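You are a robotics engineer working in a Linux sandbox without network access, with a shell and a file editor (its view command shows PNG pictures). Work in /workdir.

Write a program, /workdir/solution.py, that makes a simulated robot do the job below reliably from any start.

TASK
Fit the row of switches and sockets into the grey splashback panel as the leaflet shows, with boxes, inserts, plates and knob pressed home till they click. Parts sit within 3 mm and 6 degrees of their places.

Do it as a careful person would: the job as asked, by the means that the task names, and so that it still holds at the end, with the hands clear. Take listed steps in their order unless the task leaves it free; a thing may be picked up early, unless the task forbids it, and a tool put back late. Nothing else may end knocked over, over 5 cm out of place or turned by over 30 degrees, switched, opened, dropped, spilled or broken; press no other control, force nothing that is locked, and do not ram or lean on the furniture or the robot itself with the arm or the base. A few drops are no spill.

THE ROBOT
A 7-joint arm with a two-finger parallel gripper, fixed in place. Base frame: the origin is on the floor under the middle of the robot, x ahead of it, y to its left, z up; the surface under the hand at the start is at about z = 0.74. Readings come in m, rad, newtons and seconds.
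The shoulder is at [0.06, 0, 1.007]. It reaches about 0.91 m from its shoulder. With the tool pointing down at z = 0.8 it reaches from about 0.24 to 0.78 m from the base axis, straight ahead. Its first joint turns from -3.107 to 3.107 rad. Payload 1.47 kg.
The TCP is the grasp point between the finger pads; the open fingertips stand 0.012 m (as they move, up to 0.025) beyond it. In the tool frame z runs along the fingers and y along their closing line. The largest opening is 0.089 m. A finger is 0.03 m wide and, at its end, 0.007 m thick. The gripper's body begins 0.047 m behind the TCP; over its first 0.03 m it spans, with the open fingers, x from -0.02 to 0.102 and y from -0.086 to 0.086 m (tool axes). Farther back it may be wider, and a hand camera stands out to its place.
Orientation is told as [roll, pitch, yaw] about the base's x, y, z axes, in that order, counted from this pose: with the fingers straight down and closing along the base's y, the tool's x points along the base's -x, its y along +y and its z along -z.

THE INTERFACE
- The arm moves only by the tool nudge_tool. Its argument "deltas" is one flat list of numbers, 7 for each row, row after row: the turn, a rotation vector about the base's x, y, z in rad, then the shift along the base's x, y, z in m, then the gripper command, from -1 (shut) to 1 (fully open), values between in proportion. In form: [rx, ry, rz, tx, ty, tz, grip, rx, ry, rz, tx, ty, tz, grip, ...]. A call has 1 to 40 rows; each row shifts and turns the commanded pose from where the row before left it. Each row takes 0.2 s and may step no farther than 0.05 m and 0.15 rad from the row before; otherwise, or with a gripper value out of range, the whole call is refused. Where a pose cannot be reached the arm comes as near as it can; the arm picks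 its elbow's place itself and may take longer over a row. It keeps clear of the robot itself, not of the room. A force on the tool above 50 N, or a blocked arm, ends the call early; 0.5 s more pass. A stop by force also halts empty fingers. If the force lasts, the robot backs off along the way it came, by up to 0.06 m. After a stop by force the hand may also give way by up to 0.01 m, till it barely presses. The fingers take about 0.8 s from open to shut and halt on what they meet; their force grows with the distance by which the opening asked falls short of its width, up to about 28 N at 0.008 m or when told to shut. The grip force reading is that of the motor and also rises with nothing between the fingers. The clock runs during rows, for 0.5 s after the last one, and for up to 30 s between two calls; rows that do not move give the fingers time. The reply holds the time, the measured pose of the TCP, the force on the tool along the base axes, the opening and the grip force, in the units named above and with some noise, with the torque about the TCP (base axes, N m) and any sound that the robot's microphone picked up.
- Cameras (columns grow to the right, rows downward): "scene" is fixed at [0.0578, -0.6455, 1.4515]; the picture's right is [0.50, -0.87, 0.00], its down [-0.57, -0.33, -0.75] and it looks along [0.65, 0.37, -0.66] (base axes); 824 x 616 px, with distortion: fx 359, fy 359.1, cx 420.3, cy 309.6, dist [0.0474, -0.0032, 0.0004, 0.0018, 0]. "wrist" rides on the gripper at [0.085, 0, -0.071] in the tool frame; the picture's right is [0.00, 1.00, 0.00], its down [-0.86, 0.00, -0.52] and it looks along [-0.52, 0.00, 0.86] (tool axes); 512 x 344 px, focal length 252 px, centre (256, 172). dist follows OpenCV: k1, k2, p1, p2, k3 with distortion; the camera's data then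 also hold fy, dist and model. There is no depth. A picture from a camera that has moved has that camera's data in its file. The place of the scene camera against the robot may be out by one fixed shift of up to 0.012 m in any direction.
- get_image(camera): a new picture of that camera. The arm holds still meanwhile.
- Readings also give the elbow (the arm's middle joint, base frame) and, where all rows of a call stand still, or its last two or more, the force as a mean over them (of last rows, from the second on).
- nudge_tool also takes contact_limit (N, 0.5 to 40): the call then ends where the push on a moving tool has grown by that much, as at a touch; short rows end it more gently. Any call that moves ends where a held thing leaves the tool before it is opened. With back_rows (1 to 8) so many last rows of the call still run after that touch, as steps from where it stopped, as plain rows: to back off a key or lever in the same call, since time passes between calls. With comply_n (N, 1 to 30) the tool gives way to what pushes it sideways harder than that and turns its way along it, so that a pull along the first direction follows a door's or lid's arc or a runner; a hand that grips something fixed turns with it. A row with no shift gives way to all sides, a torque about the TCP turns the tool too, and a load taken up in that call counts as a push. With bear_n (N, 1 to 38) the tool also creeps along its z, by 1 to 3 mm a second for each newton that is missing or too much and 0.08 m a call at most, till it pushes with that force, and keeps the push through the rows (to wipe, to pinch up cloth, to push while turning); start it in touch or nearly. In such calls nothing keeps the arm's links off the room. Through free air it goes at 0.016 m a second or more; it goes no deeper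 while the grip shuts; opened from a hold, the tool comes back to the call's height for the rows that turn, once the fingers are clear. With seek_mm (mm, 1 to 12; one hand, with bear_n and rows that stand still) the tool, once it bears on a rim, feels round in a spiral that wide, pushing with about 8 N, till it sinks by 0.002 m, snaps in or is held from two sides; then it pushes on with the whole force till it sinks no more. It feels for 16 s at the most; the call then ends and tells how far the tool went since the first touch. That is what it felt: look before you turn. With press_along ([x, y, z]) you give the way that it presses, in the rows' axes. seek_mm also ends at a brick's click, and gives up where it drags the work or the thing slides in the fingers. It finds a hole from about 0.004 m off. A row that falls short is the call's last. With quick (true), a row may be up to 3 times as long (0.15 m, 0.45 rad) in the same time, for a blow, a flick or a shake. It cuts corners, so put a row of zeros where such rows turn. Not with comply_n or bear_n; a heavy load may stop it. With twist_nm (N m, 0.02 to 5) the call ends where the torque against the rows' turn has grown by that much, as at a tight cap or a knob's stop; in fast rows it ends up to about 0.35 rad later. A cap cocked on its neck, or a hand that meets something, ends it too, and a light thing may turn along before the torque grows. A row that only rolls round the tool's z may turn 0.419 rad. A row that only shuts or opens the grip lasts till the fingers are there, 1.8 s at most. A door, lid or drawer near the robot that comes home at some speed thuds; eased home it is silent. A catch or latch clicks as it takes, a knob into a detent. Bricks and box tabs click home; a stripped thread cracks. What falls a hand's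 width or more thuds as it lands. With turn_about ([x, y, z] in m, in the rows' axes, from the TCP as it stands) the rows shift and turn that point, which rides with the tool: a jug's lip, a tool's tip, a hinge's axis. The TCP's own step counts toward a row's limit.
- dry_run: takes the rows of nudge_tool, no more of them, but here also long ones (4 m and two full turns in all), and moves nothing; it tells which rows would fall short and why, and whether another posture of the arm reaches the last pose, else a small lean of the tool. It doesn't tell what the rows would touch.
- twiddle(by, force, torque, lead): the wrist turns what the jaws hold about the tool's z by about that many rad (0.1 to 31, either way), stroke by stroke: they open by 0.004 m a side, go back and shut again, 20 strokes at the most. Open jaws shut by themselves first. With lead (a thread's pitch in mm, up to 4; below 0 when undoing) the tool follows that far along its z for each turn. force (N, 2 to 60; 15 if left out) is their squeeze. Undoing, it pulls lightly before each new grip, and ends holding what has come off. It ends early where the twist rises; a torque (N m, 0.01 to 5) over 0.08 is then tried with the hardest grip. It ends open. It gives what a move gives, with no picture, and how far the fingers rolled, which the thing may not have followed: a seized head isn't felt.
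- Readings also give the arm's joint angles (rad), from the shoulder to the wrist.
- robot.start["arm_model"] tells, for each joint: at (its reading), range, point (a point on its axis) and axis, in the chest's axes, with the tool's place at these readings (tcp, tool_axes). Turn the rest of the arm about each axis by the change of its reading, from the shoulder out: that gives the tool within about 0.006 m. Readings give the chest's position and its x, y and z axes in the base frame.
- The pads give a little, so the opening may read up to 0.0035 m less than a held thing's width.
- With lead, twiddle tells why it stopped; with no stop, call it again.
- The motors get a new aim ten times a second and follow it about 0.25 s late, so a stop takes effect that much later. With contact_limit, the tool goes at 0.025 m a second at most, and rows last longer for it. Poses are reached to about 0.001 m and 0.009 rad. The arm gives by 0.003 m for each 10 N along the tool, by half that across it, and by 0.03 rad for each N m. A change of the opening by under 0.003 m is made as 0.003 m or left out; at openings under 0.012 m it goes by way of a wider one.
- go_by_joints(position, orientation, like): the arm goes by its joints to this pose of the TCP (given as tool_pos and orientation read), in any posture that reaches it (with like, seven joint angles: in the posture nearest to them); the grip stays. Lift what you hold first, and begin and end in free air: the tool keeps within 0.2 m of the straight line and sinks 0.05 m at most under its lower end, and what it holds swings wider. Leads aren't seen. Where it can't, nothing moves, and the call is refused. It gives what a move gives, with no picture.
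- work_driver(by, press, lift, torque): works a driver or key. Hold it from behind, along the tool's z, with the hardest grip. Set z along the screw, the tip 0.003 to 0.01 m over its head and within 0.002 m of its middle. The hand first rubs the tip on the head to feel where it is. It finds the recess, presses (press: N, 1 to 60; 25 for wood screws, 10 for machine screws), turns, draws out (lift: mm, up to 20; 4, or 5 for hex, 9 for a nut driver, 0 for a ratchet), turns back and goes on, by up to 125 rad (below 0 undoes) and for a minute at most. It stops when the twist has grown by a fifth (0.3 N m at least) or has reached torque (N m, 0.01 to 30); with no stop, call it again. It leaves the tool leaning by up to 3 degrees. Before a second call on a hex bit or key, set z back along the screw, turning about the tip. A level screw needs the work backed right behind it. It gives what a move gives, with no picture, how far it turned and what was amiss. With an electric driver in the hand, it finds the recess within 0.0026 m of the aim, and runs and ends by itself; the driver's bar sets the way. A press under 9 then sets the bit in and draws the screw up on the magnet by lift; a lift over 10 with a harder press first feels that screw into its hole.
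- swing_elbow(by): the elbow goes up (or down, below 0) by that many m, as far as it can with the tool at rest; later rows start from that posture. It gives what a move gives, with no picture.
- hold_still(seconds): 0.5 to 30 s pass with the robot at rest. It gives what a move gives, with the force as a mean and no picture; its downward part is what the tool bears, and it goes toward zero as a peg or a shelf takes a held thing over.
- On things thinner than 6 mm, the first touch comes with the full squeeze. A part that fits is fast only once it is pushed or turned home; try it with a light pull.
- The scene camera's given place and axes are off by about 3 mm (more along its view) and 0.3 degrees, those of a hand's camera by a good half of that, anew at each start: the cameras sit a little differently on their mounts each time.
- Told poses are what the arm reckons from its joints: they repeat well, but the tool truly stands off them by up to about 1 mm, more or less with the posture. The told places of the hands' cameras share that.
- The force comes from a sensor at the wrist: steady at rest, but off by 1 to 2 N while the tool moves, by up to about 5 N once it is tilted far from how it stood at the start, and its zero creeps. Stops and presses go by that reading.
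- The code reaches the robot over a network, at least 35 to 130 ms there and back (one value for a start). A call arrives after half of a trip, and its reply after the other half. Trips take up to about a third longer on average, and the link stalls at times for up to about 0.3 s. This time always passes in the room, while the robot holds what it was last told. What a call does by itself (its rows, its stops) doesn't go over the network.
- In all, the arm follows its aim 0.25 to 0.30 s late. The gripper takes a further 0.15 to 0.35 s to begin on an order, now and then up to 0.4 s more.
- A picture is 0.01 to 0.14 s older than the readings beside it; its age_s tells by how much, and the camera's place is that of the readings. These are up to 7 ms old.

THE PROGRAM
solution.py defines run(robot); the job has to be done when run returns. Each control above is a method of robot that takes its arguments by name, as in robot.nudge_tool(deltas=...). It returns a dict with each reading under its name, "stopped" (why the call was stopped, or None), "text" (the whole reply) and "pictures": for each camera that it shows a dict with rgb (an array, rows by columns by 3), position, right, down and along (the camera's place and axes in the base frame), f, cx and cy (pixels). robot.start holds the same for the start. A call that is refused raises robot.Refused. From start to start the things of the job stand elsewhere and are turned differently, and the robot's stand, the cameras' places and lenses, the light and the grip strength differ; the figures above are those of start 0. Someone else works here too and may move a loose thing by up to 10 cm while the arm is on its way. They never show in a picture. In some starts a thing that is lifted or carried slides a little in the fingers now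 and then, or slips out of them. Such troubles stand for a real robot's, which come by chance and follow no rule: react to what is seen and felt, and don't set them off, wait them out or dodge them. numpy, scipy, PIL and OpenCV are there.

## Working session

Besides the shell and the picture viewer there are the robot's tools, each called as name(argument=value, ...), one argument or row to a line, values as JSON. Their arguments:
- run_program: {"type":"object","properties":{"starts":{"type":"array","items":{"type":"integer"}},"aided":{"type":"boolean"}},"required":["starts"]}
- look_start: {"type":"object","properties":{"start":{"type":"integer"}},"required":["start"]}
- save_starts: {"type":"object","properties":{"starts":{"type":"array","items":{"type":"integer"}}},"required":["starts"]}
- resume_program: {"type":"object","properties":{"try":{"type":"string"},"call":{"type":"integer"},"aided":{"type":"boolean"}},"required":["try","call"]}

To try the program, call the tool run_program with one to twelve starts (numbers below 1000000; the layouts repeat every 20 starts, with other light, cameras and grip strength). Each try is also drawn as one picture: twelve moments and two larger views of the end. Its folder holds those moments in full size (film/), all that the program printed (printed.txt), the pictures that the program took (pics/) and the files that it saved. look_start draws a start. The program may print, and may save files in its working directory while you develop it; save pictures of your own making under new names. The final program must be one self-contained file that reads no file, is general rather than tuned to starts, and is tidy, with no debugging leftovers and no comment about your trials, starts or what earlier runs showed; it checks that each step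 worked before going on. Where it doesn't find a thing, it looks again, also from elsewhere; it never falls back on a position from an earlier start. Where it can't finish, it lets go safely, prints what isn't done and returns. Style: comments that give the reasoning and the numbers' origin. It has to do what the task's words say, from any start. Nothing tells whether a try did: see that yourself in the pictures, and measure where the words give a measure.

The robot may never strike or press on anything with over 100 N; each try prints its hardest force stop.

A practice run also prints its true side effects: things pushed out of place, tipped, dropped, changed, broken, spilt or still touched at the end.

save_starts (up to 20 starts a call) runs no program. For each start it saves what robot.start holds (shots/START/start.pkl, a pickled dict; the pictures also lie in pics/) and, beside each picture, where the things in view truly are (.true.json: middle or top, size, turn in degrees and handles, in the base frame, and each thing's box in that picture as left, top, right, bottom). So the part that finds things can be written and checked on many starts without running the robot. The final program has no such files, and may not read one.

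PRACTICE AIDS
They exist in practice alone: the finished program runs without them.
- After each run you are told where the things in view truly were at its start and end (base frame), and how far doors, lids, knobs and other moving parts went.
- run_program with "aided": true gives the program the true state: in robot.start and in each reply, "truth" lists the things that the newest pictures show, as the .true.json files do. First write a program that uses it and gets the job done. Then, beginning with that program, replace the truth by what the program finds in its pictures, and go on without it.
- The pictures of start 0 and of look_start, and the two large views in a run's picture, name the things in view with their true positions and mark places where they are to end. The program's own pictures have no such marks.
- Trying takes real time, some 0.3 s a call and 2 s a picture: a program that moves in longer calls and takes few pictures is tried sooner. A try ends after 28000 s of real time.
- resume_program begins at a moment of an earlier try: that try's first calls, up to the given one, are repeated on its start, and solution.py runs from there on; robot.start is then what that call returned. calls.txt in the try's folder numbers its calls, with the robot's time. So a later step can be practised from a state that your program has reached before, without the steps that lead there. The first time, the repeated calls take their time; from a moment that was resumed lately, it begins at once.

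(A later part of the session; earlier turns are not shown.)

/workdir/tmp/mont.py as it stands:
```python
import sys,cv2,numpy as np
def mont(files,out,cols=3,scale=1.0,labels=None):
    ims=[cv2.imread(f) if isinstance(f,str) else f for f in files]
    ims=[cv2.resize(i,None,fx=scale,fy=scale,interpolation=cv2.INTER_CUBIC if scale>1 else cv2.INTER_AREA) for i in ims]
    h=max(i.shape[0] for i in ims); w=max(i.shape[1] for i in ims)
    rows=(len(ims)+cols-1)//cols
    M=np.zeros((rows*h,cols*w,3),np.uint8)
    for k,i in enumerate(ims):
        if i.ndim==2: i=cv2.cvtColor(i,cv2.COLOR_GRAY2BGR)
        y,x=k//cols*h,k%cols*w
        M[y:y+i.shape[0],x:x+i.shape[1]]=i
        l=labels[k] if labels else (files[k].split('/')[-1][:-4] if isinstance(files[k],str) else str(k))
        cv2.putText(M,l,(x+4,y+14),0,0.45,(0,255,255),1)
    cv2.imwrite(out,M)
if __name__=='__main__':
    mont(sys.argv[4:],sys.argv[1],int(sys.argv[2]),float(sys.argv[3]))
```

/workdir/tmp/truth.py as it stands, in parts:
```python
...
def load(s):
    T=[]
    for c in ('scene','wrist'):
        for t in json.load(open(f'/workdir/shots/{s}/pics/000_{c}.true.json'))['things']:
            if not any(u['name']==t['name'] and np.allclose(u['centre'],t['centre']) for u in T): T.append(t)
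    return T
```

View /workdir/tmp/a.png

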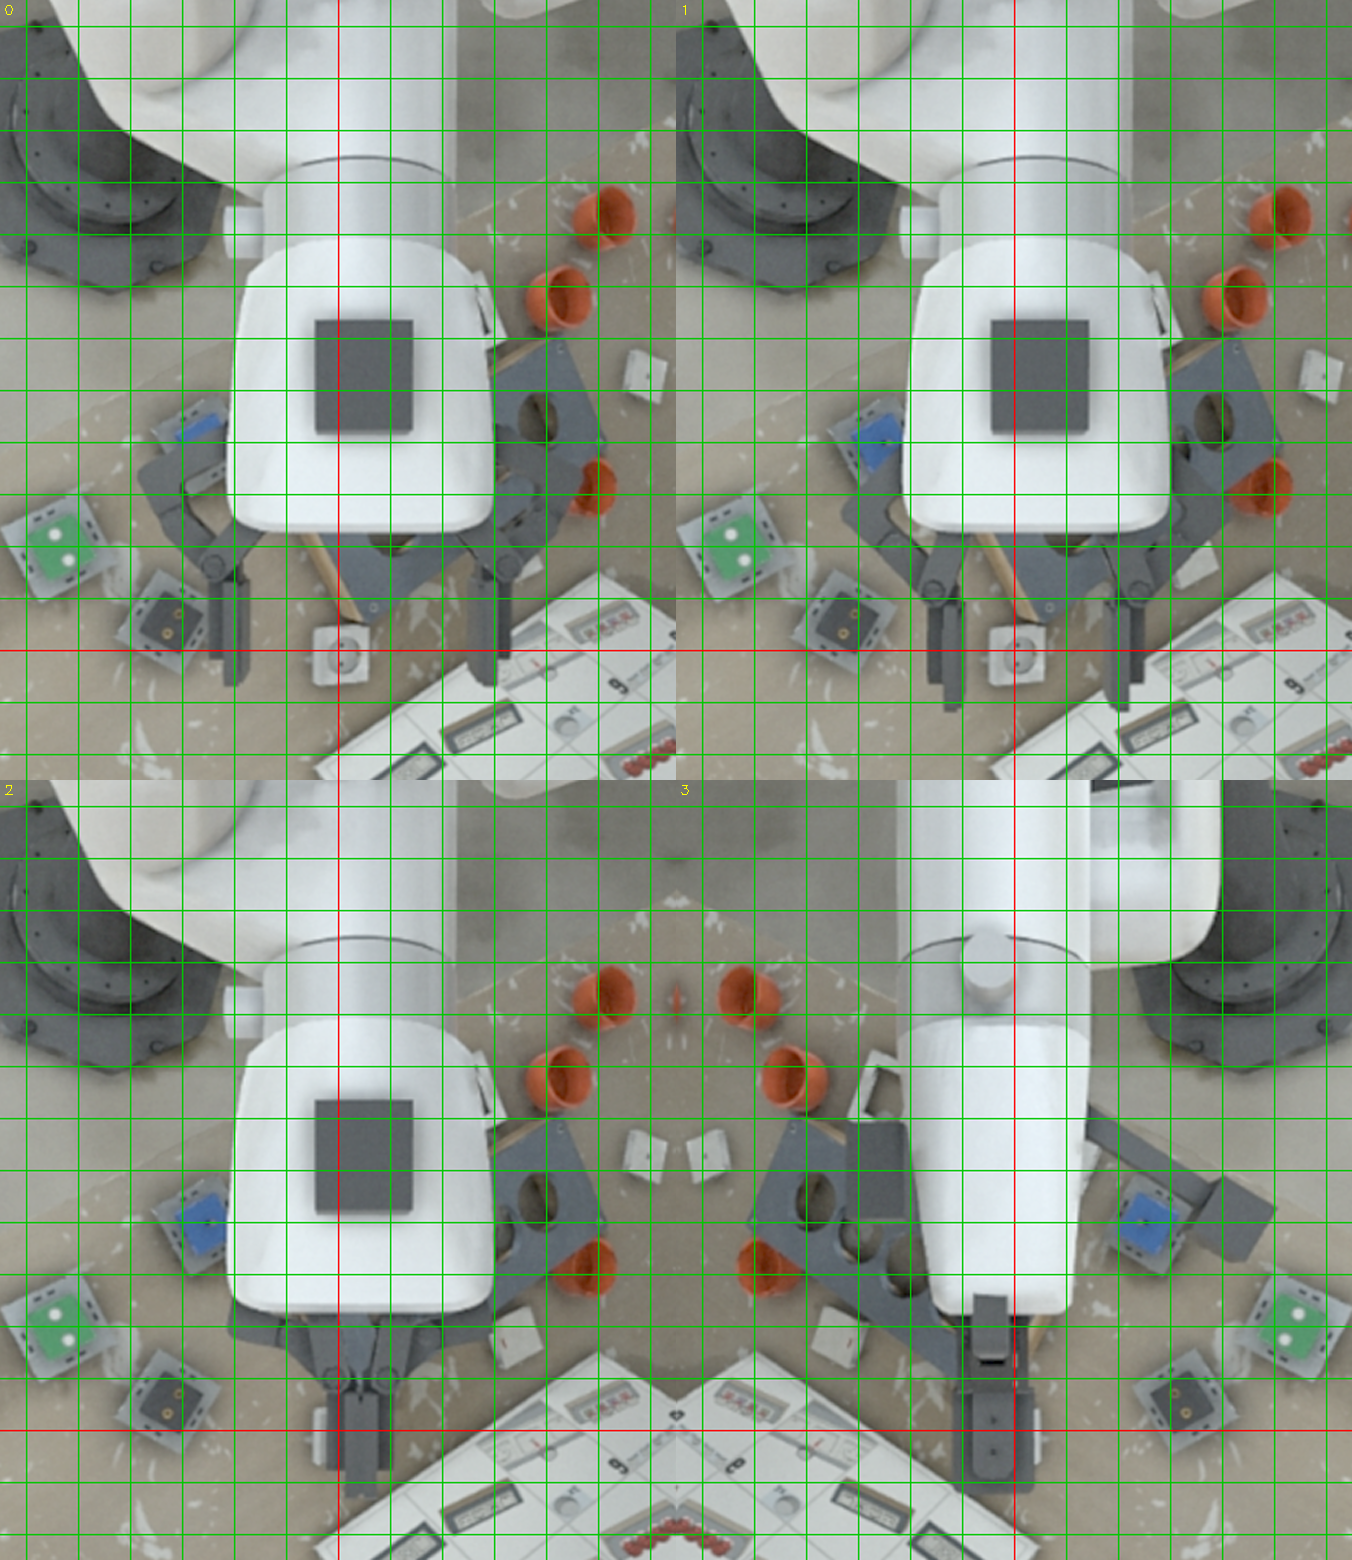

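```bash
cd /workdir; mkdir -p src; cat > src/00_head.py <<'E'
"""Fit a row of four switches and sockets into the splashback panel, as its leaflet shows.

Everything is found with the hand camera.  The panel is fixed, so it is measured once, from
several sides, which also calibrates the camera's mount.  Each loose part is then looked at just
before it is gripped, measured again in the fingers above its place, lowered by feel, pressed
home and checked.  Lengths are in m, angles in rad, forces in N, all in the base frame unless
said otherwise.
"""
import cv2
import numpy as np
from scipy.optimize import least_squares
from scipy.spatial.transform import Rotation

UP = np.array([0.0, 0.0, 1.0])


def rot(vector):
    return Rotation.from_rotvec(vector).as_matrix()


def rot_z(angle):
    c, s = np.cos(angle), np.sin(angle)
    return np.array([[c, -s, 0.0], [s, c, 0.0], [0.0, 0.0, 1.0]])


def turn_between(R_from, R_to):
    return Rotation.from_matrix(R_to @ R_from.T).as_rotvec()


def unit(angle):
    return np.array([np.cos(angle), np.sin(angle), 0.0])


def wrap(angle, period=2 * np.pi):
    return (angle + period / 2) % period - period / 2


def at_height(p, z):
    return np.array([p[0], p[1], z])


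class Trouble(Exception):
    """A step did not come out as it should."""


E
cat > src/10_arm.py <<'E'
# ---------------------------------------------------------------------------------------------
# The arm.  Link lengths are those of robot.start["arm_model"].
# ---------------------------------------------------------------------------------------------
SHOULDER = np.array([0.06, 0.0, 1.007])
ARM_LENGTH = 0.649          # shoulder to wrist joint with the elbow straight
HAND_LENGTH = 0.247         # wrist joint to TCP along the tool's z ...
HAND_OFFSET = 0.076         # ... and across it
TWIST_LIMIT = 2.9           # the last joint ends at 3.05 either way
MAX_OPENING = 0.0889
CAMERA_AT = np.array([0.085, 0.0, -0.071])
CAMERA_ALONG = np.array([-0.5176, 0.0, 0.8556])
ZERO_ORIENTATION = np.diag([-1.0, 1.0, -1.0])


def tool_axes(heading, lean=0.0, toward=None):
    """Fingers down with the camera on the `heading` side, their tips then swung by `lean`."""
    d = unit(heading if toward is None else toward)
    return rot(lean * np.cross(d, UP)) @ rot_z(heading) @ np.diag([1.0, -1.0, -1.0])


def azimuth(p):
    return np.arctan2(p[1] - SHOULDER[1], p[0] - SHOULDER[0])


def radius(p):
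    return np.hypot(p[0] - SHOULDER[0], p[1] - SHOULDER[1])


def to_polar(p, R):
    """A pose as azimuth, radius, height, lean (2) and twist: what is safe to interpolate,
    since the arm then swings round its stand and never winds its last joint past the end."""
    az = azimuth(p)
    local = rot_z(-az) @ R
    axis = np.cross(-UP, local[:, 2])
    lean = axis / np.sinc(np.arccos(np.clip(-local[2, 2], -1, 1)) / np.pi)
    x = rot(-lean) @ local[:, 0]
    return np.array([az, radius(p), p[2], lean[0], lean[1], np.arctan2(x[1], x[0])])


def from_polar(c):
    p = at_height(SHOULDER + c[1] * unit(c[0]), c[2])
    return p, rot_z(c[0]) @ rot([c[3], c[4], 0.0]) @ tool_axes(c[5])


def reachable(p, R, spare=0.008):
    wrist = p - HAND_LENGTH * R[:, 2] - SHOULDER
    along = wrist @ R[:, 2]
    across = np.linalg.norm(wrist - along * R[:, 2])
    return (np.hypot(along, across - HAND_OFFSET) < ARM_LENGTH - spare and radius(p) > 0.24
            and abs(to_polar(p, R)[5]) < TWIST_LIMIT)


def tip_length(opening):
    """How far the fingertips stand beyond the TCP.  They ride on 55 mm links, which gives the
    told 12 mm when open and 25 mm near shut."""
    return np.sqrt(0.055 ** 2 - (opening / 2 - 0.009) ** 2) - 0.030


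class Arm:
    """Moves to absolute poses.  The robot only takes steps, so the commanded pose is kept here."""

    def __init__(self, robot):
        self.robot = robot
        self.grip = 1.0
        self.clicked = False
        self.read(robot.start)
        self.aim = self.p, self.R

    def read(self, reply):
        self.reply = reply
        self.p = np.array(reply["tool_pos"])
        self.R = Rotation.from_euler("xyz", reply["orientation"]).as_matrix() @ ZERO_ORIENTATION
        self.opening = reply["opening"]
        self.force = np.array(reply["contact_force"])
        self.clicked |= "click" in reply["text"]

    def send(self, rows, **options):
        """Runs rows of (turn, shift); tells whether all of them ran."""
        for first in range(0, len(rows), 40):
            deltas = [float(x) for row in rows[first:first + 40] for x in (*row, self.grip)]
            self.read(self.robot.nudge_tool(deltas=deltas, **options))
            if self.reply["stopped"]:
                self.aim = self.p, self.R
                return False
        return True

    def follow(self, poses, step=0.04, **options):
        rows = []
        for p, R in poses:
            shift, turn = p - self.aim[0], turn_between(self.aim[1], R)
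            n = int(max(np.linalg.norm(shift) / step, np.linalg.norm(turn) / 0.14)) + 1
            rows += [np.r_[turn, shift] / n] * n
            self.aim = p, R
        return self.send(rows, **options)

    def line(self, p, R=None, **options):
        return self.follow([(p, self.aim[1] if R is None else R)], **options)

    def set_opening(self, opening):
        self.grip = float(np.clip(2 * opening / MAX_OPENING - 1, -1, 1))
        self.send([np.zeros(6)])

    def swing(self, stations):
        """Goes through polar poses (see to_polar) in steps short enough to keep to the arc."""
        poses, last = [], to_polar(*self.aim)
        for c in stations:
            change = np.abs(c - last)
            n = int(max(np.linalg.norm(change[:3] * [max(c[1], last[1]), 1, 1]) / 0.038,
                        (np.linalg.norm(change[3:5]) + abs((c - last)[[0, 5]].sum())) / 0.13)) + 1
            poses += [from_polar(last + (c - last) * k / n) for k in range(1, n + 1)]
            last = c
        return self.follow(poses)

    def unwind(self, p):
        """Takes the plain posture at p: elbow up, camera outward, last joint in mid range."""
        R = tool_axes(azimuth(p))
        orientation = Rotation.from_matrix(R @ ZERO_ORIENTATION).as_euler("xyz")
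        self.read(self.robot.go_by_joints(
            position=[float(x) for x in p], orientation=[float(x) for x in orientation],
            like=[float(azimuth(p)), 0.0, 0.0, 1.9, 0.0, 1.3, 0.0]))
        self.aim = p, R


E
cat src/00_head.py src/10_arm.py > solution.py; cat >> solution.py <<'E'
import pickle
def run(robot):
    a=Arm(robot); n=[0]
    def snap(tag):
        r=robot.get_image(camera='wrist'); n[0]+=1
        pickle.dump(dict(pic=r['pictures']['wrist'],truth=r['truth'],reply={k:v for k,v in a.reply.items() if k not in('truth','pictures')},tag=tag),open(f'd_{n[0]:02d}_{tag}.pkl','wb'))
        print(tag,a.reply['joint angles'],a.reply['stopped'],np.round((a.p-a.aim[0])*1000,1),a.reply['t'])
        return r
    T=robot.start['truth']
    fr=[t for t in T if t['name']=='cover frame'][0]
    h=wrap(np.radians(fr['yaw'])+np.pi/2-0.4,np.pi)+0.4
    c=np.array(fr['centre'])+0.125*unit(h)
    a.line(at_height(a.p,1.08))
    a.unwind(at_height(SHOULDER+0.45*unit(azimuth(a.p)),1.08))
    az=azimuth(c); leaf=None
    for k in (-2,-1,0,1,2):
        a.swing([np.array([az+0.4*k,0.52,1.04,0,-0.5,0])]); r=snap('survey')
        for t in r['truth']:
            if t['name']=='leaflet': leaf=t
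        T=[t for t in r['truth']] if len(r['truth'])>=len(T) else T
    if leaf:
        lh=wrap(np.radians(leaf['yaw'])+np.pi/2-0.4,np.pi)+0.4
        L=np.array(leaf['centre'])-0.022*unit(lh)
        # camera outward, hand nearly level
        R=tool_axes(lh,1.25); p=L+[0,0,0.03]-R@CAMERA_ALONG*0.33-R@CAMERA_AT
        a.swing([to_polar(p,R)]); snap('leaf')
    for dh,lean,d in ((0,0.0,0.27),(1.57,0,0.27),(2.7,0,0.27),(-1.57,0,0.27),(0,0.35,0.25),(0,0,0.2)):
        R=tool_axes(h+dh,lean); p=at_height(c,0.797)-R@CAMERA_ALONG*d-R@CAMERA_AT
        if reachable(p,R): a.swing([to_polar(p,R)]); snap('cal')
    rng=np.random.default_rng(int(abs(a.p[0])*1e4))
    for i in rng.permutation(len(T))[:7]:
        t=T[i]
        if t['name']=='leaflet': continue
        p=at_height(t['centre'],0.86)
        if leaf and (p-L)@unit(lh)>-0.14 and abs((p-L)@unit(lh+np.pi/2))<0.32: hd=azimuth(p)+rng.choice([-1,1])*rng.uniform(1.7,2.7)
        else: hd=azimuth(p)+rng.uniform(-2,2)
        for lean in (0,0.2,0.4,0.6):
            R=tool_axes(hd,lean,azimuth(p)); q=at_height(p,0.76)-0.1*R[:,2]
            if reachable(q,R,0.015): break
        else: continue
        s=to_polar(*a.aim); e=to_polar(q,R); s1=s.copy(); e1=e.copy()
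        s1[1]=min(s[1],0.58); e1[1]=min(e[1],0.58); s1[2]=e1[2]=0.95
        a.swing([s1,e1,e]); snap('hover_'+t['name'].replace(' ','_'))
    s=to_polar(*a.aim); s[1]=min(s[1],0.58); s[2]=0.95; a.swing([s])
E
```

```text
(no output)
```

run_program(
  starts=[100,101],
  aided=true,
)

```text
start 100: the program ran to its end; ended at 82 s after 41 calls; force stops 0; side effects: none; picture: runs/008_start100/film.png
truly, at the start (base frame, m): cover frame middle [0.384, 0.033, 0.746], turned -95.0 degrees; flush box middle [0.519, -0.008, 0.758], turned -122.0 degrees; flush box middle [0.516, 0.375, 0.758], turned 100.0 degrees; flush box middle [0.635, 0.045, 0.758], turned -59.0 degrees; flush box middle [0.413, 0.492, 0.758], turned -12.0 degrees; red light switch insert middle [0.446, -0.273, 0.758], turned -26.0 degrees; blue dimmer insert middle [0.547, -0.537, 0.766], turned -105.0 degrees; black socket insert middle [0.373, -0.502, 0.758], turned 64.0 degrees; green aerial insert middle [0.67, -0.36, 0.758], turned -58.0 degrees; rocker plate middle [0.627, -0.198, 0.748], turned -144.0 degrees; dimmer plate middle [0.603, 0.256, 0.746], turned -2.0 degrees; socket plate middle [0.336, -0.274, 0.748], turned 175.0 degrees; aerial plate middle [0.705, 0.352, 0.748], turned 26.0 degrees; dimmer knob middle [0.478, -0.458, 0.747], turned -111.0 degrees
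truly, at the end (base frame, m): cover frame middle [0.384, 0.033, 0.746], turned -95.0 degrees; flush box middle [0.519, -0.008, 0.758], turned -122.0 degrees; flush box middle [0.516, 0.375, 0.758], turned 100.0 degrees; flush box middle [0.635, 0.045, 0.758], turned -59.0 degrees; flush box middle [0.413, 0.492, 0.758], turned -12.0 degrees; red light switch insert middle [0.446, -0.273, 0.758], turned -26.0 degrees; blue dimmer insert middle [0.547, -0.537, 0.766], turned -105.0 degrees; black socket insert middle [0.373, -0.502, 0.758], turned 64.0 degrees; green aerial insert middle [0.67, -0.36, 0.758], turned -58.0 degrees; rocker plate middle [0.627, -0.198, 0.748], turned -144.0 degrees; dimmer plate middle [0.603, 0.256, 0.746], turned -2.0 degrees; socket plate middle [0.336, -0.274, 0.748], turned 175.0 degrees; aerial plate middle [0.705, 0.352, 0.748], turned 26.0 degrees; dimmer knob middle [0.478, -0.458, 0.747], turned -111.0 degrees; leaflet middle [0.842, -0.033, 0.873], turned -98.0 degrees
survey [-0.202, -0.229, -0.52, 2.231, -0.204, 0.618, 0.148] None [-0.   0.6 -0.4] 8.3
survey [-0.002, -0.209, -0.332, 2.234, -0.133, 0.607, 0.098] None [-0.1  0.3 -0.8] 10.2
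survey [0.199, -0.195, -0.143, 2.231, -0.051, 0.609, 0.038] None [-0.1  0.3 -1. ] 12.0
survey [0.398, -0.194, 0.049, 2.231, 0.016, 0.609, -0.012] None [ 0.2 -0.3 -0.8] 14.7
survey [0.663, -0.199, 0.176, 2.232, 0.058, 0.607, -0.045] None [ 0.5 -0.4 -0.5] 16.6
leaf [-1.761, -0.545, 1.557, 2.447, -0.363, -0.656, 0.799] None [-0.2 -1.1 -1.2] 20.2
cal [-0.33, 0.131, 0.382, 1.929, -0.056, 1.091, 0.161] None [-0.2  0.3 -1.8] 24.0
cal [-0.29, -0.024, 0.457, 2.1, 0.01, 1.059, -1.319] None [ 0.3  0.6 -0.6] 28.0
cal [-0.218, -0.218, 0.323, 2.295, 0.082, 1.051, -2.555] None [-0.1  0.4 -1.7] 30.6
cal [-0.59, -0.079, 0.503, 2.152, 0.047, 1.058, 1.545] None [ 0.4 -0.2 -1.3] 37.8
cal [-0.391, -0.309, 0.457, 2.515, 0.154, 0.565, 0.037] None [ 0.1  0.2 -0.8] 41.6
cal [-0.443, 0.091, 0.496, 2.161, -0.051, 0.902, 0.168] None [ 0.6  0.5 -1.3] 42.9
hover_rocker_plate [-0.499, 0.557, 0.202, 1.604, -0.129, 0.997, 1.321] None [ 0.7  0.4 -1.2] 47.1
hover_dimmer_plate [-0.082, 0.653, 0.67, 1.593, -0.449, 1.054, 0.079] None [ 0.2  0.8 -0.8] 52.6
hover_cover_frame [-0.483, -0.382, 0.604, 2.697, 0.307, 0.787, -2.138] None [ 0.   0.4 -0.9] 56.7
hover_flush_box [-0.485, 0.574, 0.677, 1.714, -0.412, 1.002, 1.646] None [ 1.   0.3 -1. ] 63.8
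hover_red_light_switch_insert [-1.255, 0.192, 0.658, 2.187, -0.161, 0.806, 0.105] None [ 0.3  1.3 -1.5] 68.0
hover_black_socket_insert [-1.496, 0.599, 0.597, 1.644, -0.38, 1.021, -1.6] None [ 0.5  0.3 -1.2] 72.1
hover_green_aerial_insert [-0.764, 0.742, 0.325, 1.388, -0.286, 0.857, 1.328] None [ 0.5  0.7 -0.3] 79.4

start 101: the program ran to its end; ended at 66 s after 39 calls; force stops 0; side effects: none; picture: runs/008_start101/film.png
truly, at the start (base frame, m): cover frame middle [0.412, 0.21, 0.746], turned -49.0 degrees; flush box middle [0.472, 0.493, 0.758], turned 139.0 degrees; flush box middle [0.121, 0.448, 0.758], turned 28.0 degrees; flush box middle [0.286, 0.511, 0.758], turned -76.0 degrees; flush box middle [0.166, 0.556, 0.758], turned 8.0 degrees; red light switch insert middle [0.594, 0.368, 0.758], turned 33.0 degrees; blue dimmer insert middle [0.552, 0.053, 0.766], turned -146.0 degrees; black socket insert middle [0.661, 0.156, 0.758], turned 3.0 degrees; green aerial insert middle [0.683, -0.056, 0.758], turned -44.0 degrees; rocker plate middle [0.719, 0.268, 0.748], turned 106.0 degrees; dimmer plate middle [0.36, 0.602, 0.746], turned -25.0 degrees; socket plate middle [0.901, 0.075, 0.748], turned -131.0 degrees; aerial plate middle [0.273, 0.679, 0.748], turned -81.0 degrees; dimmer knob middle [0.749, -0.119, 0.747], turned 155.0 degrees
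truly, at the end (base frame, m): cover frame middle [0.412, 0.21, 0.746], turned -49.0 degrees; flush box middle [0.472, 0.493, 0.758], turned 139.0 degrees; flush box middle [0.121, 0.448, 0.758], turned 28.0 degrees; flush box middle [0.286, 0.511, 0.758], turned -76.0 degrees; flush box middle [0.166, 0.556, 0.758], turned 8.0 degrees; red light switch insert middle [0.594, 0.368, 0.758], turned 33.0 degrees; blue dimmer insert middle [0.552, 0.053, 0.766], turned -146.0 degrees; black socket insert middle [0.661, 0.156, 0.758], turned 3.0 degrees; green aerial insert middle [0.683, -0.056, 0.758], turned -44.0 degrees; rocker plate middle [0.719, 0.268, 0.748], turned 106.0 degrees; dimmer plate middle [0.36, 0.602, 0.746], turned -25.0 degrees; socket plate middle [0.901, 0.075, 0.748], turned -131.0 degrees; aerial plate middle [0.273, 0.679, 0.748], turned -81.0 degrees; dimmer knob middle [0.749, -0.119, 0.747], turned 155.0 degrees; leaflet middle [0.636, 0.58, 0.873], turned -47.0 degrees
survey [-0.058, -0.201, -0.155, 2.234, -0.059, 0.607, 0.044] None [-0.3  0.1  0. ] 6.5
survey [0.147, -0.199, 0.033, 2.238, 0.007, 0.599, 0.002] None [-0.1  0.4  0. ] 8.3
survey [0.354, -0.199, 0.216, 2.229, 0.077, 0.613, -0.054] None [-0.1  0.6 -0.4] 10.2
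survey [0.56, -0.213, 0.401, 2.229, 0.138, 0.616, -0.094] None [-0.   0.1  0.1] 12.0
survey [0.775, -0.234, 0.572, 2.225, 0.222, 0.625, -0.159] None [ 0.5 -0.2  0.2] 13.8
leaf [-1.374, -0.307, 2.066, 2.34, -0.202, -0.628, 0.408] None [ 0.2  0.4 -0.6] 17.2
cal [-2.108, -0.461, 2.581, 1.529, 0.255, 1.223, -0.283] None [0.1 0.2 0.3] 19.8
cal [-1.955, -0.234, 2.59, 1.82, 0.131, 1.121, -1.7] None [-0.6  0.5 -0.3] 23.1
cal [-1.93, -0.058, 2.532, 2.014, 0.037, 1.079, -2.833] None [-0.1  0.   0.3] 25.5
cal [-1.819, -0.415, 2.147, 1.74, 0.377, 1.189, 1.075] None [ 0.3  0.4 -0.4] 32.7
cal [-1.641, -0.005, 2.206, 2.224, 0.099, 0.572, -0.227] None [ 0.7  0.6 -0.5] 36.4
cal [-1.881, -0.45, 2.358, 1.799, 0.368, 1.04, -0.38] None [0.2 0.2 0.6] 37.6
hover_flush_box [-1.379, -0.518, 2.435, 1.801, 0.398, 0.97, 0.649] None [0.7 1.1 0. ] 41.0
hover_red_light_switch_insert [-2.068, -0.855, 2.409, 1.297, 0.574, 1.201, 0.3] None [-0.3  0.8  0.1] 44.6
hover_blue_dimmer_insert [-2.206, -0.33, 2.265, 2.091, 0.339, 0.866, -1.033] None [-0.8 -0.1 -0.3] 48.2
hover_green_aerial_insert [-2.539, -0.941, 2.079, 1.417, 0.834, 1.272, 1.133] None [ 0.2 -0.2 -0.4] 54.0
hover_aerial_plate [-1.408, -0.855, 2.447, 1.342, 0.625, 0.951, 0.614] None [ 0.2  0.5 -0. ] 60.4
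hover_flush_box [-1.682, -0.925, 2.21, 1.319, 0.738, 1.257, 1.353] None [ 0.5  0.3 -0.4] 64.6
```

```bash
cd /workdir; sed -i "s/^        print(tag,a.reply.*$/        if a.reply['stopped']: print(tag,a.reply['stopped'])/" solution.py; cp solution.py tmp/collect.py; python3 - <<'E'
import glob,cv2,sys,pickle
sys.path.insert(0,'tmp')
from mont import mont
f=sorted(glob.glob('runs/008_start100/d_*.pkl'))
ims=[];L=[]
for x in f:
    r=pickle.load(open(x,'rb')); ims.append(r['pic']['rgb'][:,:,::-1].copy()); L.append(r['tag'])
k=[0,1,2,3,4,5,12,13,15]
mont([ims[i] for i in k],'tmp/a.png',3,1.0,[L[i] for i in k])
E
```

```text
(no output)
```

View /workdir/tmp/a.png

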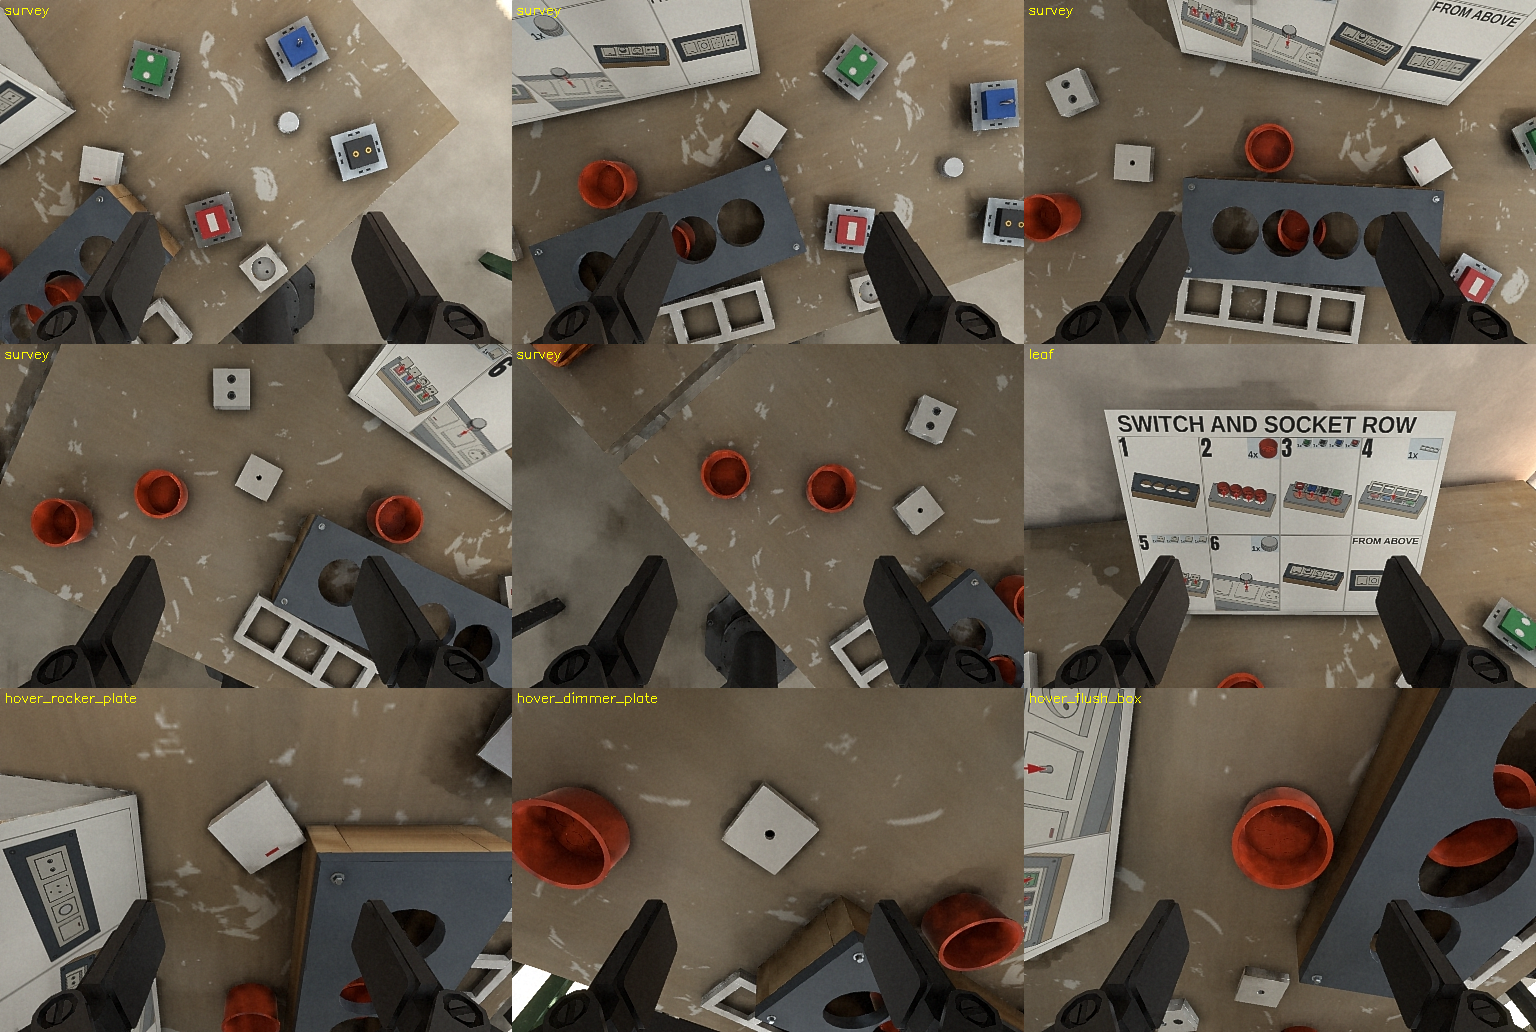

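run_program(
  starts=[102,103,104,105,106,107,108,109,110],
  aided=true,
)

```text
start 102: the program ran to its end; ended at 68 s after 37 calls; force stops 0; side effects: none; picture: runs/009_start102/film.png
truly, at the start (base frame, m): cover frame middle [0.377, 0.16, 0.746], turned -39.0 degrees; flush box middle [0.219, 0.317, 0.758], turned -40.0 degrees; flush box middle [0.117, 0.376, 0.758], turned -49.0 degrees; flush box middle [0.264, 0.405, 0.758], turned 141.0 degrees; flush box middle [0.176, 0.46, 0.758], turned -25.0 degrees; red light switch insert middle [0.541, -0.053, 0.758], turned 103.0 degrees; blue dimmer insert middle [0.769, -0.045, 0.766], turned 70.0 degrees; black socket insert middle [0.651, 0.287, 0.758], turned 133.0 degrees; green aerial insert middle [0.704, -0.144, 0.758], turned 64.0 degrees; rocker plate middle [0.677, 0.022, 0.748], turned 154.0 degrees; dimmer plate middle [0.258, 0.684, 0.746], turned -119.0 degrees; socket plate middle [0.609, 0.127, 0.748], turned 0.0 degrees; aerial plate middle [0.263, 0.563, 0.748], turned -65.0 degrees; dimmer knob middle [0.718, 0.127, 0.747], turned 150.0 degrees
truly, at the end (base frame, m): cover frame middle [0.377, 0.16, 0.746], turned -39.0 degrees; flush box middle [0.219, 0.317, 0.758], turned -40.0 degrees; flush box middle [0.117, 0.376, 0.758], turned -49.0 degrees; flush box middle [0.264, 0.405, 0.758], turned 141.0 degrees; flush box middle [0.176, 0.46, 0.758], turned -25.0 degrees; red light switch insert middle [0.541, -0.053, 0.758], turned 103.0 degrees; blue dimmer insert middle [0.769, -0.045, 0.766], turned 70.0 degrees; black socket insert middle [0.651, 0.287, 0.758], turned 133.0 degrees; green aerial insert middle [0.704, -0.144, 0.758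], turned 64.0 degrees; rocker plate middle [0.677, 0.022, 0.748], turned 154.0 degrees; dimmer plate middle [0.258, 0.684, 0.746], turned -119.0 degrees; socket plate middle [0.609, 0.127, 0.748], turned 0.0 degrees; aerial plate middle [0.263, 0.563, 0.748], turned -65.0 degrees; dimmer knob middle [0.718, 0.127, 0.747], turned 150.0 degrees

start 103: the program ran to its end; ended at 79 s after 42 calls; force stops 0; side effects: none; picture: runs/009_start103/film.png
truly, at the start (base frame, m): cover frame middle [0.306, 0.281, 0.746], turned -47.0 degrees; flush box middle [0.141, 0.434, 0.758], turned -90.0 degrees; flush box middle [0.002, 0.585, 0.758], turned 70.0 degrees; flush box middle [0.466, 0.51, 0.758], turned 39.0 degrees; flush box middle [0.241, 0.59, 0.758], turned -12.0 degrees; red light switch insert middle [0.662, -0.072, 0.758], turned 21.0 degrees; blue dimmer insert middle [0.508, 0.109, 0.766], turned -76.0 degrees; black socket insert middle [0.64, 0.169, 0.758], turned 170.0 degrees; green aerial insert middle [0.588, 0.03, 0.758], turned -33.0 degrees; rocker plate middle [0.641, 0.336, 0.748], turned 172.0 degrees; dimmer plate middle [0.389, 0.571, 0.746], turned 13.0 degrees; socket plate middle [0.788, 0.319, 0.748], turned -166.0 degrees; aerial plate middle [0.332, 0.661, 0.748], turned 28.0 degrees; dimmer knob middle [0.727, 0.012, 0.747], turned -178.0 degrees
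truly, at the end (base frame, m): cover frame middle [0.306, 0.281, 0.746], turned -47.0 degrees; flush box middle [0.141, 0.434, 0.758], turned -90.0 degrees; flush box middle [0.002, 0.585, 0.758], turned 70.0 degrees; flush box middle [0.466, 0.51, 0.758], turned 39.0 degrees; flush box middle [0.241, 0.59, 0.758], turned -12.0 degrees; red light switch insert middle [0.662, -0.072, 0.758], turned 21.0 degrees; blue dimmer insert middle [0.508, 0.109, 0.766], turned -76.0 degrees; black socket insert middle [0.64, 0.169, 0.758], turned 170.0 degrees; green aerial insert middle [0.588, 0.03, 0.758], turned -33.0 degrees; rocker plate middle [0.641, 0.336, 0.748], turned 172.0 degrees; dimmer plate middle [0.389, 0.571, 0.746], turned 13.0 degrees; socket plate middle [0.788, 0.319, 0.748], turned -166.0 degrees; aerial plate middle [0.332, 0.661, 0.748], turned 28.0 degrees; dimmer knob middle [0.727, 0.012, 0.747], turned -178.0 degrees; leaflet middle [0.619, 0.603, 0.873], turned -49.0 degrees

start 104: the program ran to its end; ended at 75 s after 41 calls; force stops 0; side effects: none; picture: runs/009_start104/film.png
truly, at the start (base frame, m): cover frame middle [0.309, 0.232, 0.746], turned -44.0 degrees; flush box middle [0.431, 0.452, 0.758], turned 41.0 degrees; flush box middle [0.006, 0.522, 0.758], turned 167.0 degrees; flush box middle [0.229, 0.567, 0.758], turned -75.0 degrees; flush box middle [0.103, 0.44, 0.758], turned 126.0 degrees; red light switch insert middle [0.478, 0.082, 0.758], turned -19.0 degrees; blue dimmer insert middle [0.524, 0.37, 0.766], turned -62.0 degrees; black socket insert middle [0.749, 0.044, 0.758], turned 39.0 degrees; green aerial insert middle [0.536, -0.021, 0.758], turned -94.0 degrees; rocker plate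 middle [0.644, 0.102, 0.748], turned -32.0 degrees; dimmer plate middle [0.379, 0.545, 0.746], turned -37.0 degrees; socket plate middle [0.7, 0.187, 0.748], turned -150.0 degrees; aerial plate middle [0.179, 0.691, 0.748], turned -104.0 degrees; dimmer knob middle [0.545, 0.235, 0.747], turned -118.0 degrees
truly, at the end (base frame, m): cover frame middle [0.309, 0.232, 0.746], turned -44.0 degrees; flush box middle [0.431, 0.452, 0.758], turned 41.0 degrees; flush box middle [0.006, 0.522, 0.758], turned 167.0 degrees; flush box middle [0.229, 0.567, 0.758], turned -75.0 degrees; flush box middle [0.103, 0.44, 0.758], turned 126.0 degrees; red light switch insert middle [0.478, 0.082, 0.758], turned -19.0 degrees; blue dimmer insert middle [0.524, 0.37, 0.766], turned -62.0 degrees; black socket insert middle [0.749, 0.044, 0.758], turned 39.0 degrees; green aerial insert middle [0.536, -0.021, 0.758], turned -94.0 degrees; rocker plate middle [0.644, 0.102, 0.748], turned -32.0 degrees; dimmer plate middle [0.379, 0.545, 0.746], turned -37.0 degrees; socket plate middle [0.7, 0.187, 0.748], turned -150.0 degrees; aerial plate middle [0.179, 0.691, 0.748], turned -104.0 degrees; dimmer knob middle [0.545, 0.235, 0.747], turned -118.0 degrees

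start 105: the program ran to its end; ended at 78 s after 39 calls; force stops 0; side effects: none; picture: runs/009_start105/film.png
truly, at the start (base frame, m): cover frame middle [0.272, 0.281, 0.746], turned -45.0 degrees; flush box middle [0.057, 0.448, 0.758], turned -92.0 degrees; flush box middle [-0.036, 0.537, 0.758], turned -30.0 degrees; flush box middle [0.416, 0.482, 0.758], turned 136.0 degrees; flush box middle [0.245, 0.546, 0.758], turned -124.0 degrees; red light switch insert middle [0.554, 0.338, 0.758], turned 143.0 degrees; blue dimmer insert middle [0.418, 0.081, 0.766], turned -77.0 degrees; black socket insert middle [0.6, 0.209, 0.758], turned -175.0 degrees; green aerial insert middle [0.496, -0.021, 0.758], turned 69.0 degrees; rocker plate middle [0.735, 0.283, 0.748], turned -133.0 degrees; dimmer plate middle [0.052, 0.635, 0.746], turned -119.0 degrees; socket plate middle [0.749, 0.107, 0.748], turned -151.0 degrees; aerial plate middle [0.213, 0.788, 0.748], turned 4.0 degrees; dimmer knob middle [0.562, 0.038, 0.747], turned -160.0 degrees
truly, at the end (base frame, m): cover frame middle [0.272, 0.281, 0.746], turned -45.0 degrees; flush box middle [0.057, 0.448, 0.758], turned -92.0 degrees; flush box middle [-0.036, 0.537, 0.758], turned -30.0 degrees; flush box middle [0.416, 0.482, 0.758], turned 136.0 degrees; flush box middle [0.245, 0.546, 0.758], turned -124.0 degrees; red light switch insert middle [0.554, 0.338, 0.758], turned 143.0 degrees; blue dimmer insert middle [0.418, 0.081, 0.766], turned -77.0 degrees; black socket insert middle [0.6, 0.209, 0.758], turned -175.0 degrees; green aerial insert middle [0.496, -0.021, 0.758], turned 69.0 degrees; rocker plate middle [0.735, 0.283, 0.748], turned -133.0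 degrees; dimmer plate middle [0.052, 0.635, 0.746], turned -119.0 degrees; socket plate middle [0.749, 0.107, 0.748], turned -151.0 degrees; aerial plate middle [0.213, 0.788, 0.748], turned 4.0 degrees; dimmer knob middle [0.562, 0.038, 0.747], turned -160.0 degrees

start 106: the program ran to its end; ended at 82 s after 39 calls; force stops 0; side effects: none; picture: runs/009_start106/film.png
truly, at the start (base frame, m): cover frame middle [0.399, 0.234, 0.746], turned -49.0 degrees; flush box middle [0.192, 0.384, 0.758], turned -128.0 degrees; flush box middle [0.077, 0.542, 0.758], turned 150.0 degrees; flush box middle [0.168, 0.591, 0.758], turned 35.0 degrees; flush box middle [0.277, 0.619, 0.758], turned -140.0 degrees; red light switch insert middle [0.622, 0.406, 0.758], turned -164.0 degrees; blue dimmer insert middle [0.597, 0.056, 0.766], turned -124.0 degrees; black socket insert middle [0.645, 0.156, 0.758], turned 150.0 degrees; green aerial insert middle [0.696, -0.003, 0.758], turned -27.0 degrees; rocker plate middle [0.838, 0.084, 0.748], turned -105.0 degrees; dimmer plate middle [0.37, 0.515, 0.746], turned -120.0 degrees; socket plate middle [0.748, 0.19, 0.748], turned -54.0 degrees; aerial plate middle [0.243, 0.467, 0.748], turned 5.0 degrees; dimmer knob middle [0.777, -0.096, 0.747], turned -150.0 degrees
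truly, at the end (base frame, m): cover frame middle [0.399, 0.234, 0.746], turned -49.0 degrees; flush box middle [0.192, 0.384, 0.758], turned -128.0 degrees; flush box middle [0.077, 0.542, 0.758], turned 150.0 degrees; flush box middle [0.168, 0.591, 0.758], turned 35.0 degrees; flush box middle [0.277, 0.619, 0.758], turned -140.0 degrees; red light switch insert middle [0.622, 0.406, 0.758], turned -164.0 degrees; blue dimmer insert middle [0.597, 0.056, 0.766], turned -124.0 degrees; black socket insert middle [0.645, 0.156, 0.758], turned 150.0 degrees; green aerial insert middle [0.696, -0.003, 0.758], turned -27.0 degrees; rocker plate middle [0.838, 0.084, 0.748], turned -105.0 degrees; dimmer plate middle [0.37, 0.515, 0.746], turned -120.0 degrees; socket plate middle [0.748, 0.19, 0.748], turned -54.0 degrees; aerial plate middle [0.243, 0.467, 0.748], turned 5.0 degrees

start 107: the program ran to its end; ended at 91 s after 41 calls; force stops 0; side effects: none; picture: runs/009_start107/film.png
truly, at the start (base frame, m): cover frame middle [0.437, 0.261, 0.746], turned -48.0 degrees; flush box middle [0.201, 0.443, 0.758], turned -41.0 degrees; flush box middle [0.267, 0.655, 0.758], turned 41.0 degrees; flush box middle [0.497, 0.542, 0.758], turned 49.0 degrees; flush box middle [0.077, 0.603, 0.758], turned 168.0 degrees; red light switch insert middle [0.668, 0.212, 0.758], turned 147.0 degrees; blue dimmer insert middle [0.604, 0.095, 0.766], turned -147.0 degrees; black socket insert middle [0.825, 0.268, 0.758], turned 72.0 degrees; green aerial insert middle [0.856, 0.09, 0.758], turned -105.0 degrees; rocker plate middle [0.726, 0.109, 0.748], turned -18.0 degrees; dimmer plate middle [0.421, 0.655, 0.746], turned -97.0 degrees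; socket plate middle [0.789, -0.069, 0.748], turned 4.0 degrees; aerial plate middle [0.279, 0.516, 0.748], turned 3.0 degrees; dimmer knob middle [0.732, 0.005, 0.747], turned -44.0 degrees
truly, at the end (base frame, m): cover frame middle [0.437, 0.261, 0.746], turned -48.0 degrees; flush box middle [0.201, 0.443, 0.758], turned -41.0 degrees; flush box middle [0.267, 0.655, 0.758], turned 41.0 degrees; flush box middle [0.497, 0.542, 0.758], turned 49.0 degrees; flush box middle [0.077, 0.603, 0.758], turned 168.0 degrees; red light switch insert middle [0.668, 0.212, 0.758], turned 147.0 degrees; blue dimmer insert middle [0.604, 0.095, 0.766], turned -147.0 degrees; black socket insert middle [0.825, 0.268, 0.758], turned 72.0 degrees; green aerial insert middle [0.856, 0.09, 0.758], turned -105.0 degrees; rocker plate middle [0.726, 0.109, 0.748], turned -18.0 degrees; dimmer plate middle [0.421, 0.655, 0.746], turned -97.0 degrees; socket plate middle [0.789, -0.069, 0.748], turned 4.0 degrees; aerial plate middle [0.279, 0.516, 0.748], turned 3.0 degrees; dimmer knob middle [0.732, 0.005, 0.747], turned -44.0 degrees; leaflet middle [0.659, 0.666, 0.873], turned -46.0 degrees

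start 108: the program ran to its end; ended at 65 s after 39 calls; force stops 0; side effects: none; picture: runs/009_start108/film.png
truly, at the start (base frame, m): cover frame middle [0.293, 0.235, 0.746], turned -43.0 degrees; flush box middle [0.076, 0.43, 0.758], turned 96.0 degrees; flush box middle [-0.004, 0.699, 0.758], turned -171.0 degrees; flush box middle [0.247, 0.543, 0.758], turned -151.0 degrees; flush box middle [0.376, 0.506, 0.758], turned -139.0 degrees; red light switch insert middle [0.5, 0.156, 0.758], turned -47.0 degrees; blue dimmer insert middle [0.539, -0.046, 0.766], turned 19.0 degrees; black socket insert middle [0.689, -0.018, 0.758], turned -130.0 degrees; green aerial insert middle [0.729, 0.157, 0.758], turned 82.0 degrees; rocker plate middle [0.481, 0.044, 0.748], turned 105.0 degrees; dimmer plate middle [0.322, 0.618, 0.746], turned -141.0 degrees; socket plate middle [0.637, 0.271, 0.748], turned -144.0 degrees; aerial plate middle [0.173, 0.626, 0.748], turned -33.0 degrees; dimmer knob middle [0.637, 0.125, 0.747], turned -105.0 degrees
truly, at the end (base frame, m): cover frame middle [0.293, 0.235, 0.746], turned -43.0 degrees; flush box middle [0.076, 0.43, 0.758], turned 96.0 degrees; flush box middle [-0.004, 0.699, 0.758], turned -171.0 degrees; flush box middle [0.247, 0.543, 0.758], turned -151.0 degrees; flush box middle [0.376, 0.506, 0.758], turned -139.0 degrees; red light switch insert middle [0.5, 0.156, 0.758], turned -47.0 degrees; blue dimmer insert middle [0.539, -0.046, 0.766], turned 19.0 degrees; black socket insert middle [0.689, -0.018, 0.758], turned -130.0 degrees; green aerial insert middle [0.729, 0.157, 0.758], turned 82.0 degrees; rocker plate middle [0.481, 0.044, 0.748], turned 105.0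 degrees; dimmer plate middle [0.322, 0.618, 0.746], turned -141.0 degrees; socket plate middle [0.637, 0.271, 0.748], turned -144.0 degrees; aerial plate middle [0.173, 0.626, 0.748], turned -33.0 degrees; dimmer knob middle [0.637, 0.125, 0.747], turned -105.0 degrees

start 109: the program ran to its end; ended at 70 s after 39 calls; force stops 0; side effects: none; picture: runs/009_start109/film.png
truly, at the start (base frame, m): cover frame middle [0.277, 0.226, 0.746], turned -50.0 degrees; flush box middle [0.122, 0.393, 0.758], turned -62.0 degrees; flush box middle [0.181, 0.537, 0.758], turned 121.0 degrees; flush box middle [0.291, 0.766, 0.758], turned -124.0 degrees; flush box middle [0.104, 0.777, 0.758], turned 35.0 degrees; red light switch insert middle [0.523, 0.202, 0.758], turned -119.0 degrees; blue dimmer insert middle [0.623, 0.121, 0.766], turned -132.0 degrees; black socket insert middle [0.747, 0.167, 0.758], turned 109.0 degrees; green aerial insert middle [0.451, 0.055, 0.758], turned -38.0 degrees; rocker plate middle [0.488, 0.457, 0.748], turned -116.0 degrees; dimmer plate middle [0.347, 0.578, 0.746], turned -22.0 degrees; socket plate middle [0.588, 0.33, 0.748], turned 160.0 degrees; aerial plate middle [0.14, 0.662, 0.748], turned 91.0 degrees; dimmer knob middle [0.562, 0.042, 0.747], turned 18.0 degrees; leaflet middle [0.55, 0.639, 0.873], turned -47.0 degrees
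truly, at the end (base frame, m): cover frame middle [0.277, 0.226, 0.746], turned -50.0 degrees; flush box middle [0.122, 0.393, 0.758], turned -62.0 degrees; flush box middle [0.181, 0.537, 0.758], turned 121.0 degrees; flush box middle [0.291, 0.766, 0.758], turned -124.0 degrees; flush box middle [0.104, 0.777, 0.758], turned 35.0 degrees; red light switch insert middle [0.523, 0.202, 0.758], turned -119.0 degrees; blue dimmer insert middle [0.623, 0.121, 0.766], turned -132.0 degrees; black socket insert middle [0.747, 0.167, 0.758], turned 109.0 degrees; green aerial insert middle [0.451, 0.055, 0.758], turned -38.0 degrees; rocker plate middle [0.488, 0.457, 0.748], turned -116.0 degrees; dimmer plate middle [0.347, 0.578, 0.746], turned -22.0 degrees; socket plate middle [0.588, 0.33, 0.748], turned 160.0 degrees; aerial plate middle [0.14, 0.662, 0.748], turned 91.0 degrees; dimmer knob middle [0.562, 0.042, 0.747], turned 18.0 degrees; leaflet middle [0.55, 0.639, 0.873], turned -47.0 degrees

start 110: the program ran to its end; ended at 91 s after 42 calls; force stops 0; side effects: none; picture: runs/009_start110/film.png
truly, at the start (base frame, m): cover frame middle [0.431, 0.12, 0.746], turned -48.0 degrees; flush box middle [0.335, 0.426, 0.758], turned 164.0 degrees; flush box middle [0.2, 0.41, 0.758], turned -132.0 degrees; flush box middle [0.247, 0.309, 0.758], turned -175.0 degrees; flush box middle [0.19, 0.554, 0.758], turned -70.0 degrees; red light switch insert middle [0.709, 0.039, 0.758], turned -123.0 degrees; blue dimmer insert middle [0.582, -0.05, 0.766], turned -78.0 degrees; black socket insert middle [0.864, -0.128, 0.758], turned -138.0 degrees; green aerial insert middle [0.738, -0.161, 0.758], turned 67.0 degrees; rocker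 plate middle [0.857, -0.012, 0.748], turned 124.0 degrees; dimmer plate middle [0.522, 0.398, 0.746], turned -120.0 degrees; socket plate middle [0.45, 0.295, 0.748], turned 73.0 degrees; aerial plate middle [0.412, 0.583, 0.748], turned 158.0 degrees; dimmer knob middle [0.79, -0.047, 0.747], turned -175.0 degrees
truly, at the end (base frame, m): cover frame middle [0.431, 0.12, 0.746], turned -48.0 degrees; flush box middle [0.335, 0.426, 0.758], turned 164.0 degrees; flush box middle [0.2, 0.41, 0.758], turned -132.0 degrees; flush box middle [0.247, 0.309, 0.758], turned -175.0 degrees; flush box middle [0.19, 0.554, 0.758], turned -70.0 degrees; red light switch insert middle [0.709, 0.039, 0.758], turned -123.0 degrees; blue dimmer insert middle [0.582, -0.05, 0.766], turned -78.0 degrees; black socket insert middle [0.864, -0.128, 0.758], turned -138.0 degrees; green aerial insert middle [0.738, -0.161, 0.758], turned 67.0 degrees; rocker plate middle [0.857, -0.012, 0.748], turned 124.0 degrees; dimmer plate middle [0.522, 0.398, 0.746], turned -120.0 degrees; socket plate middle [0.45, 0.295, 0.748], turned 73.0 degrees; aerial plate middle [0.412, 0.583, 0.748], turned 158.0 degrees; dimmer knob middle [0.79, -0.047, 0.747], turned -175.0 degrees
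```

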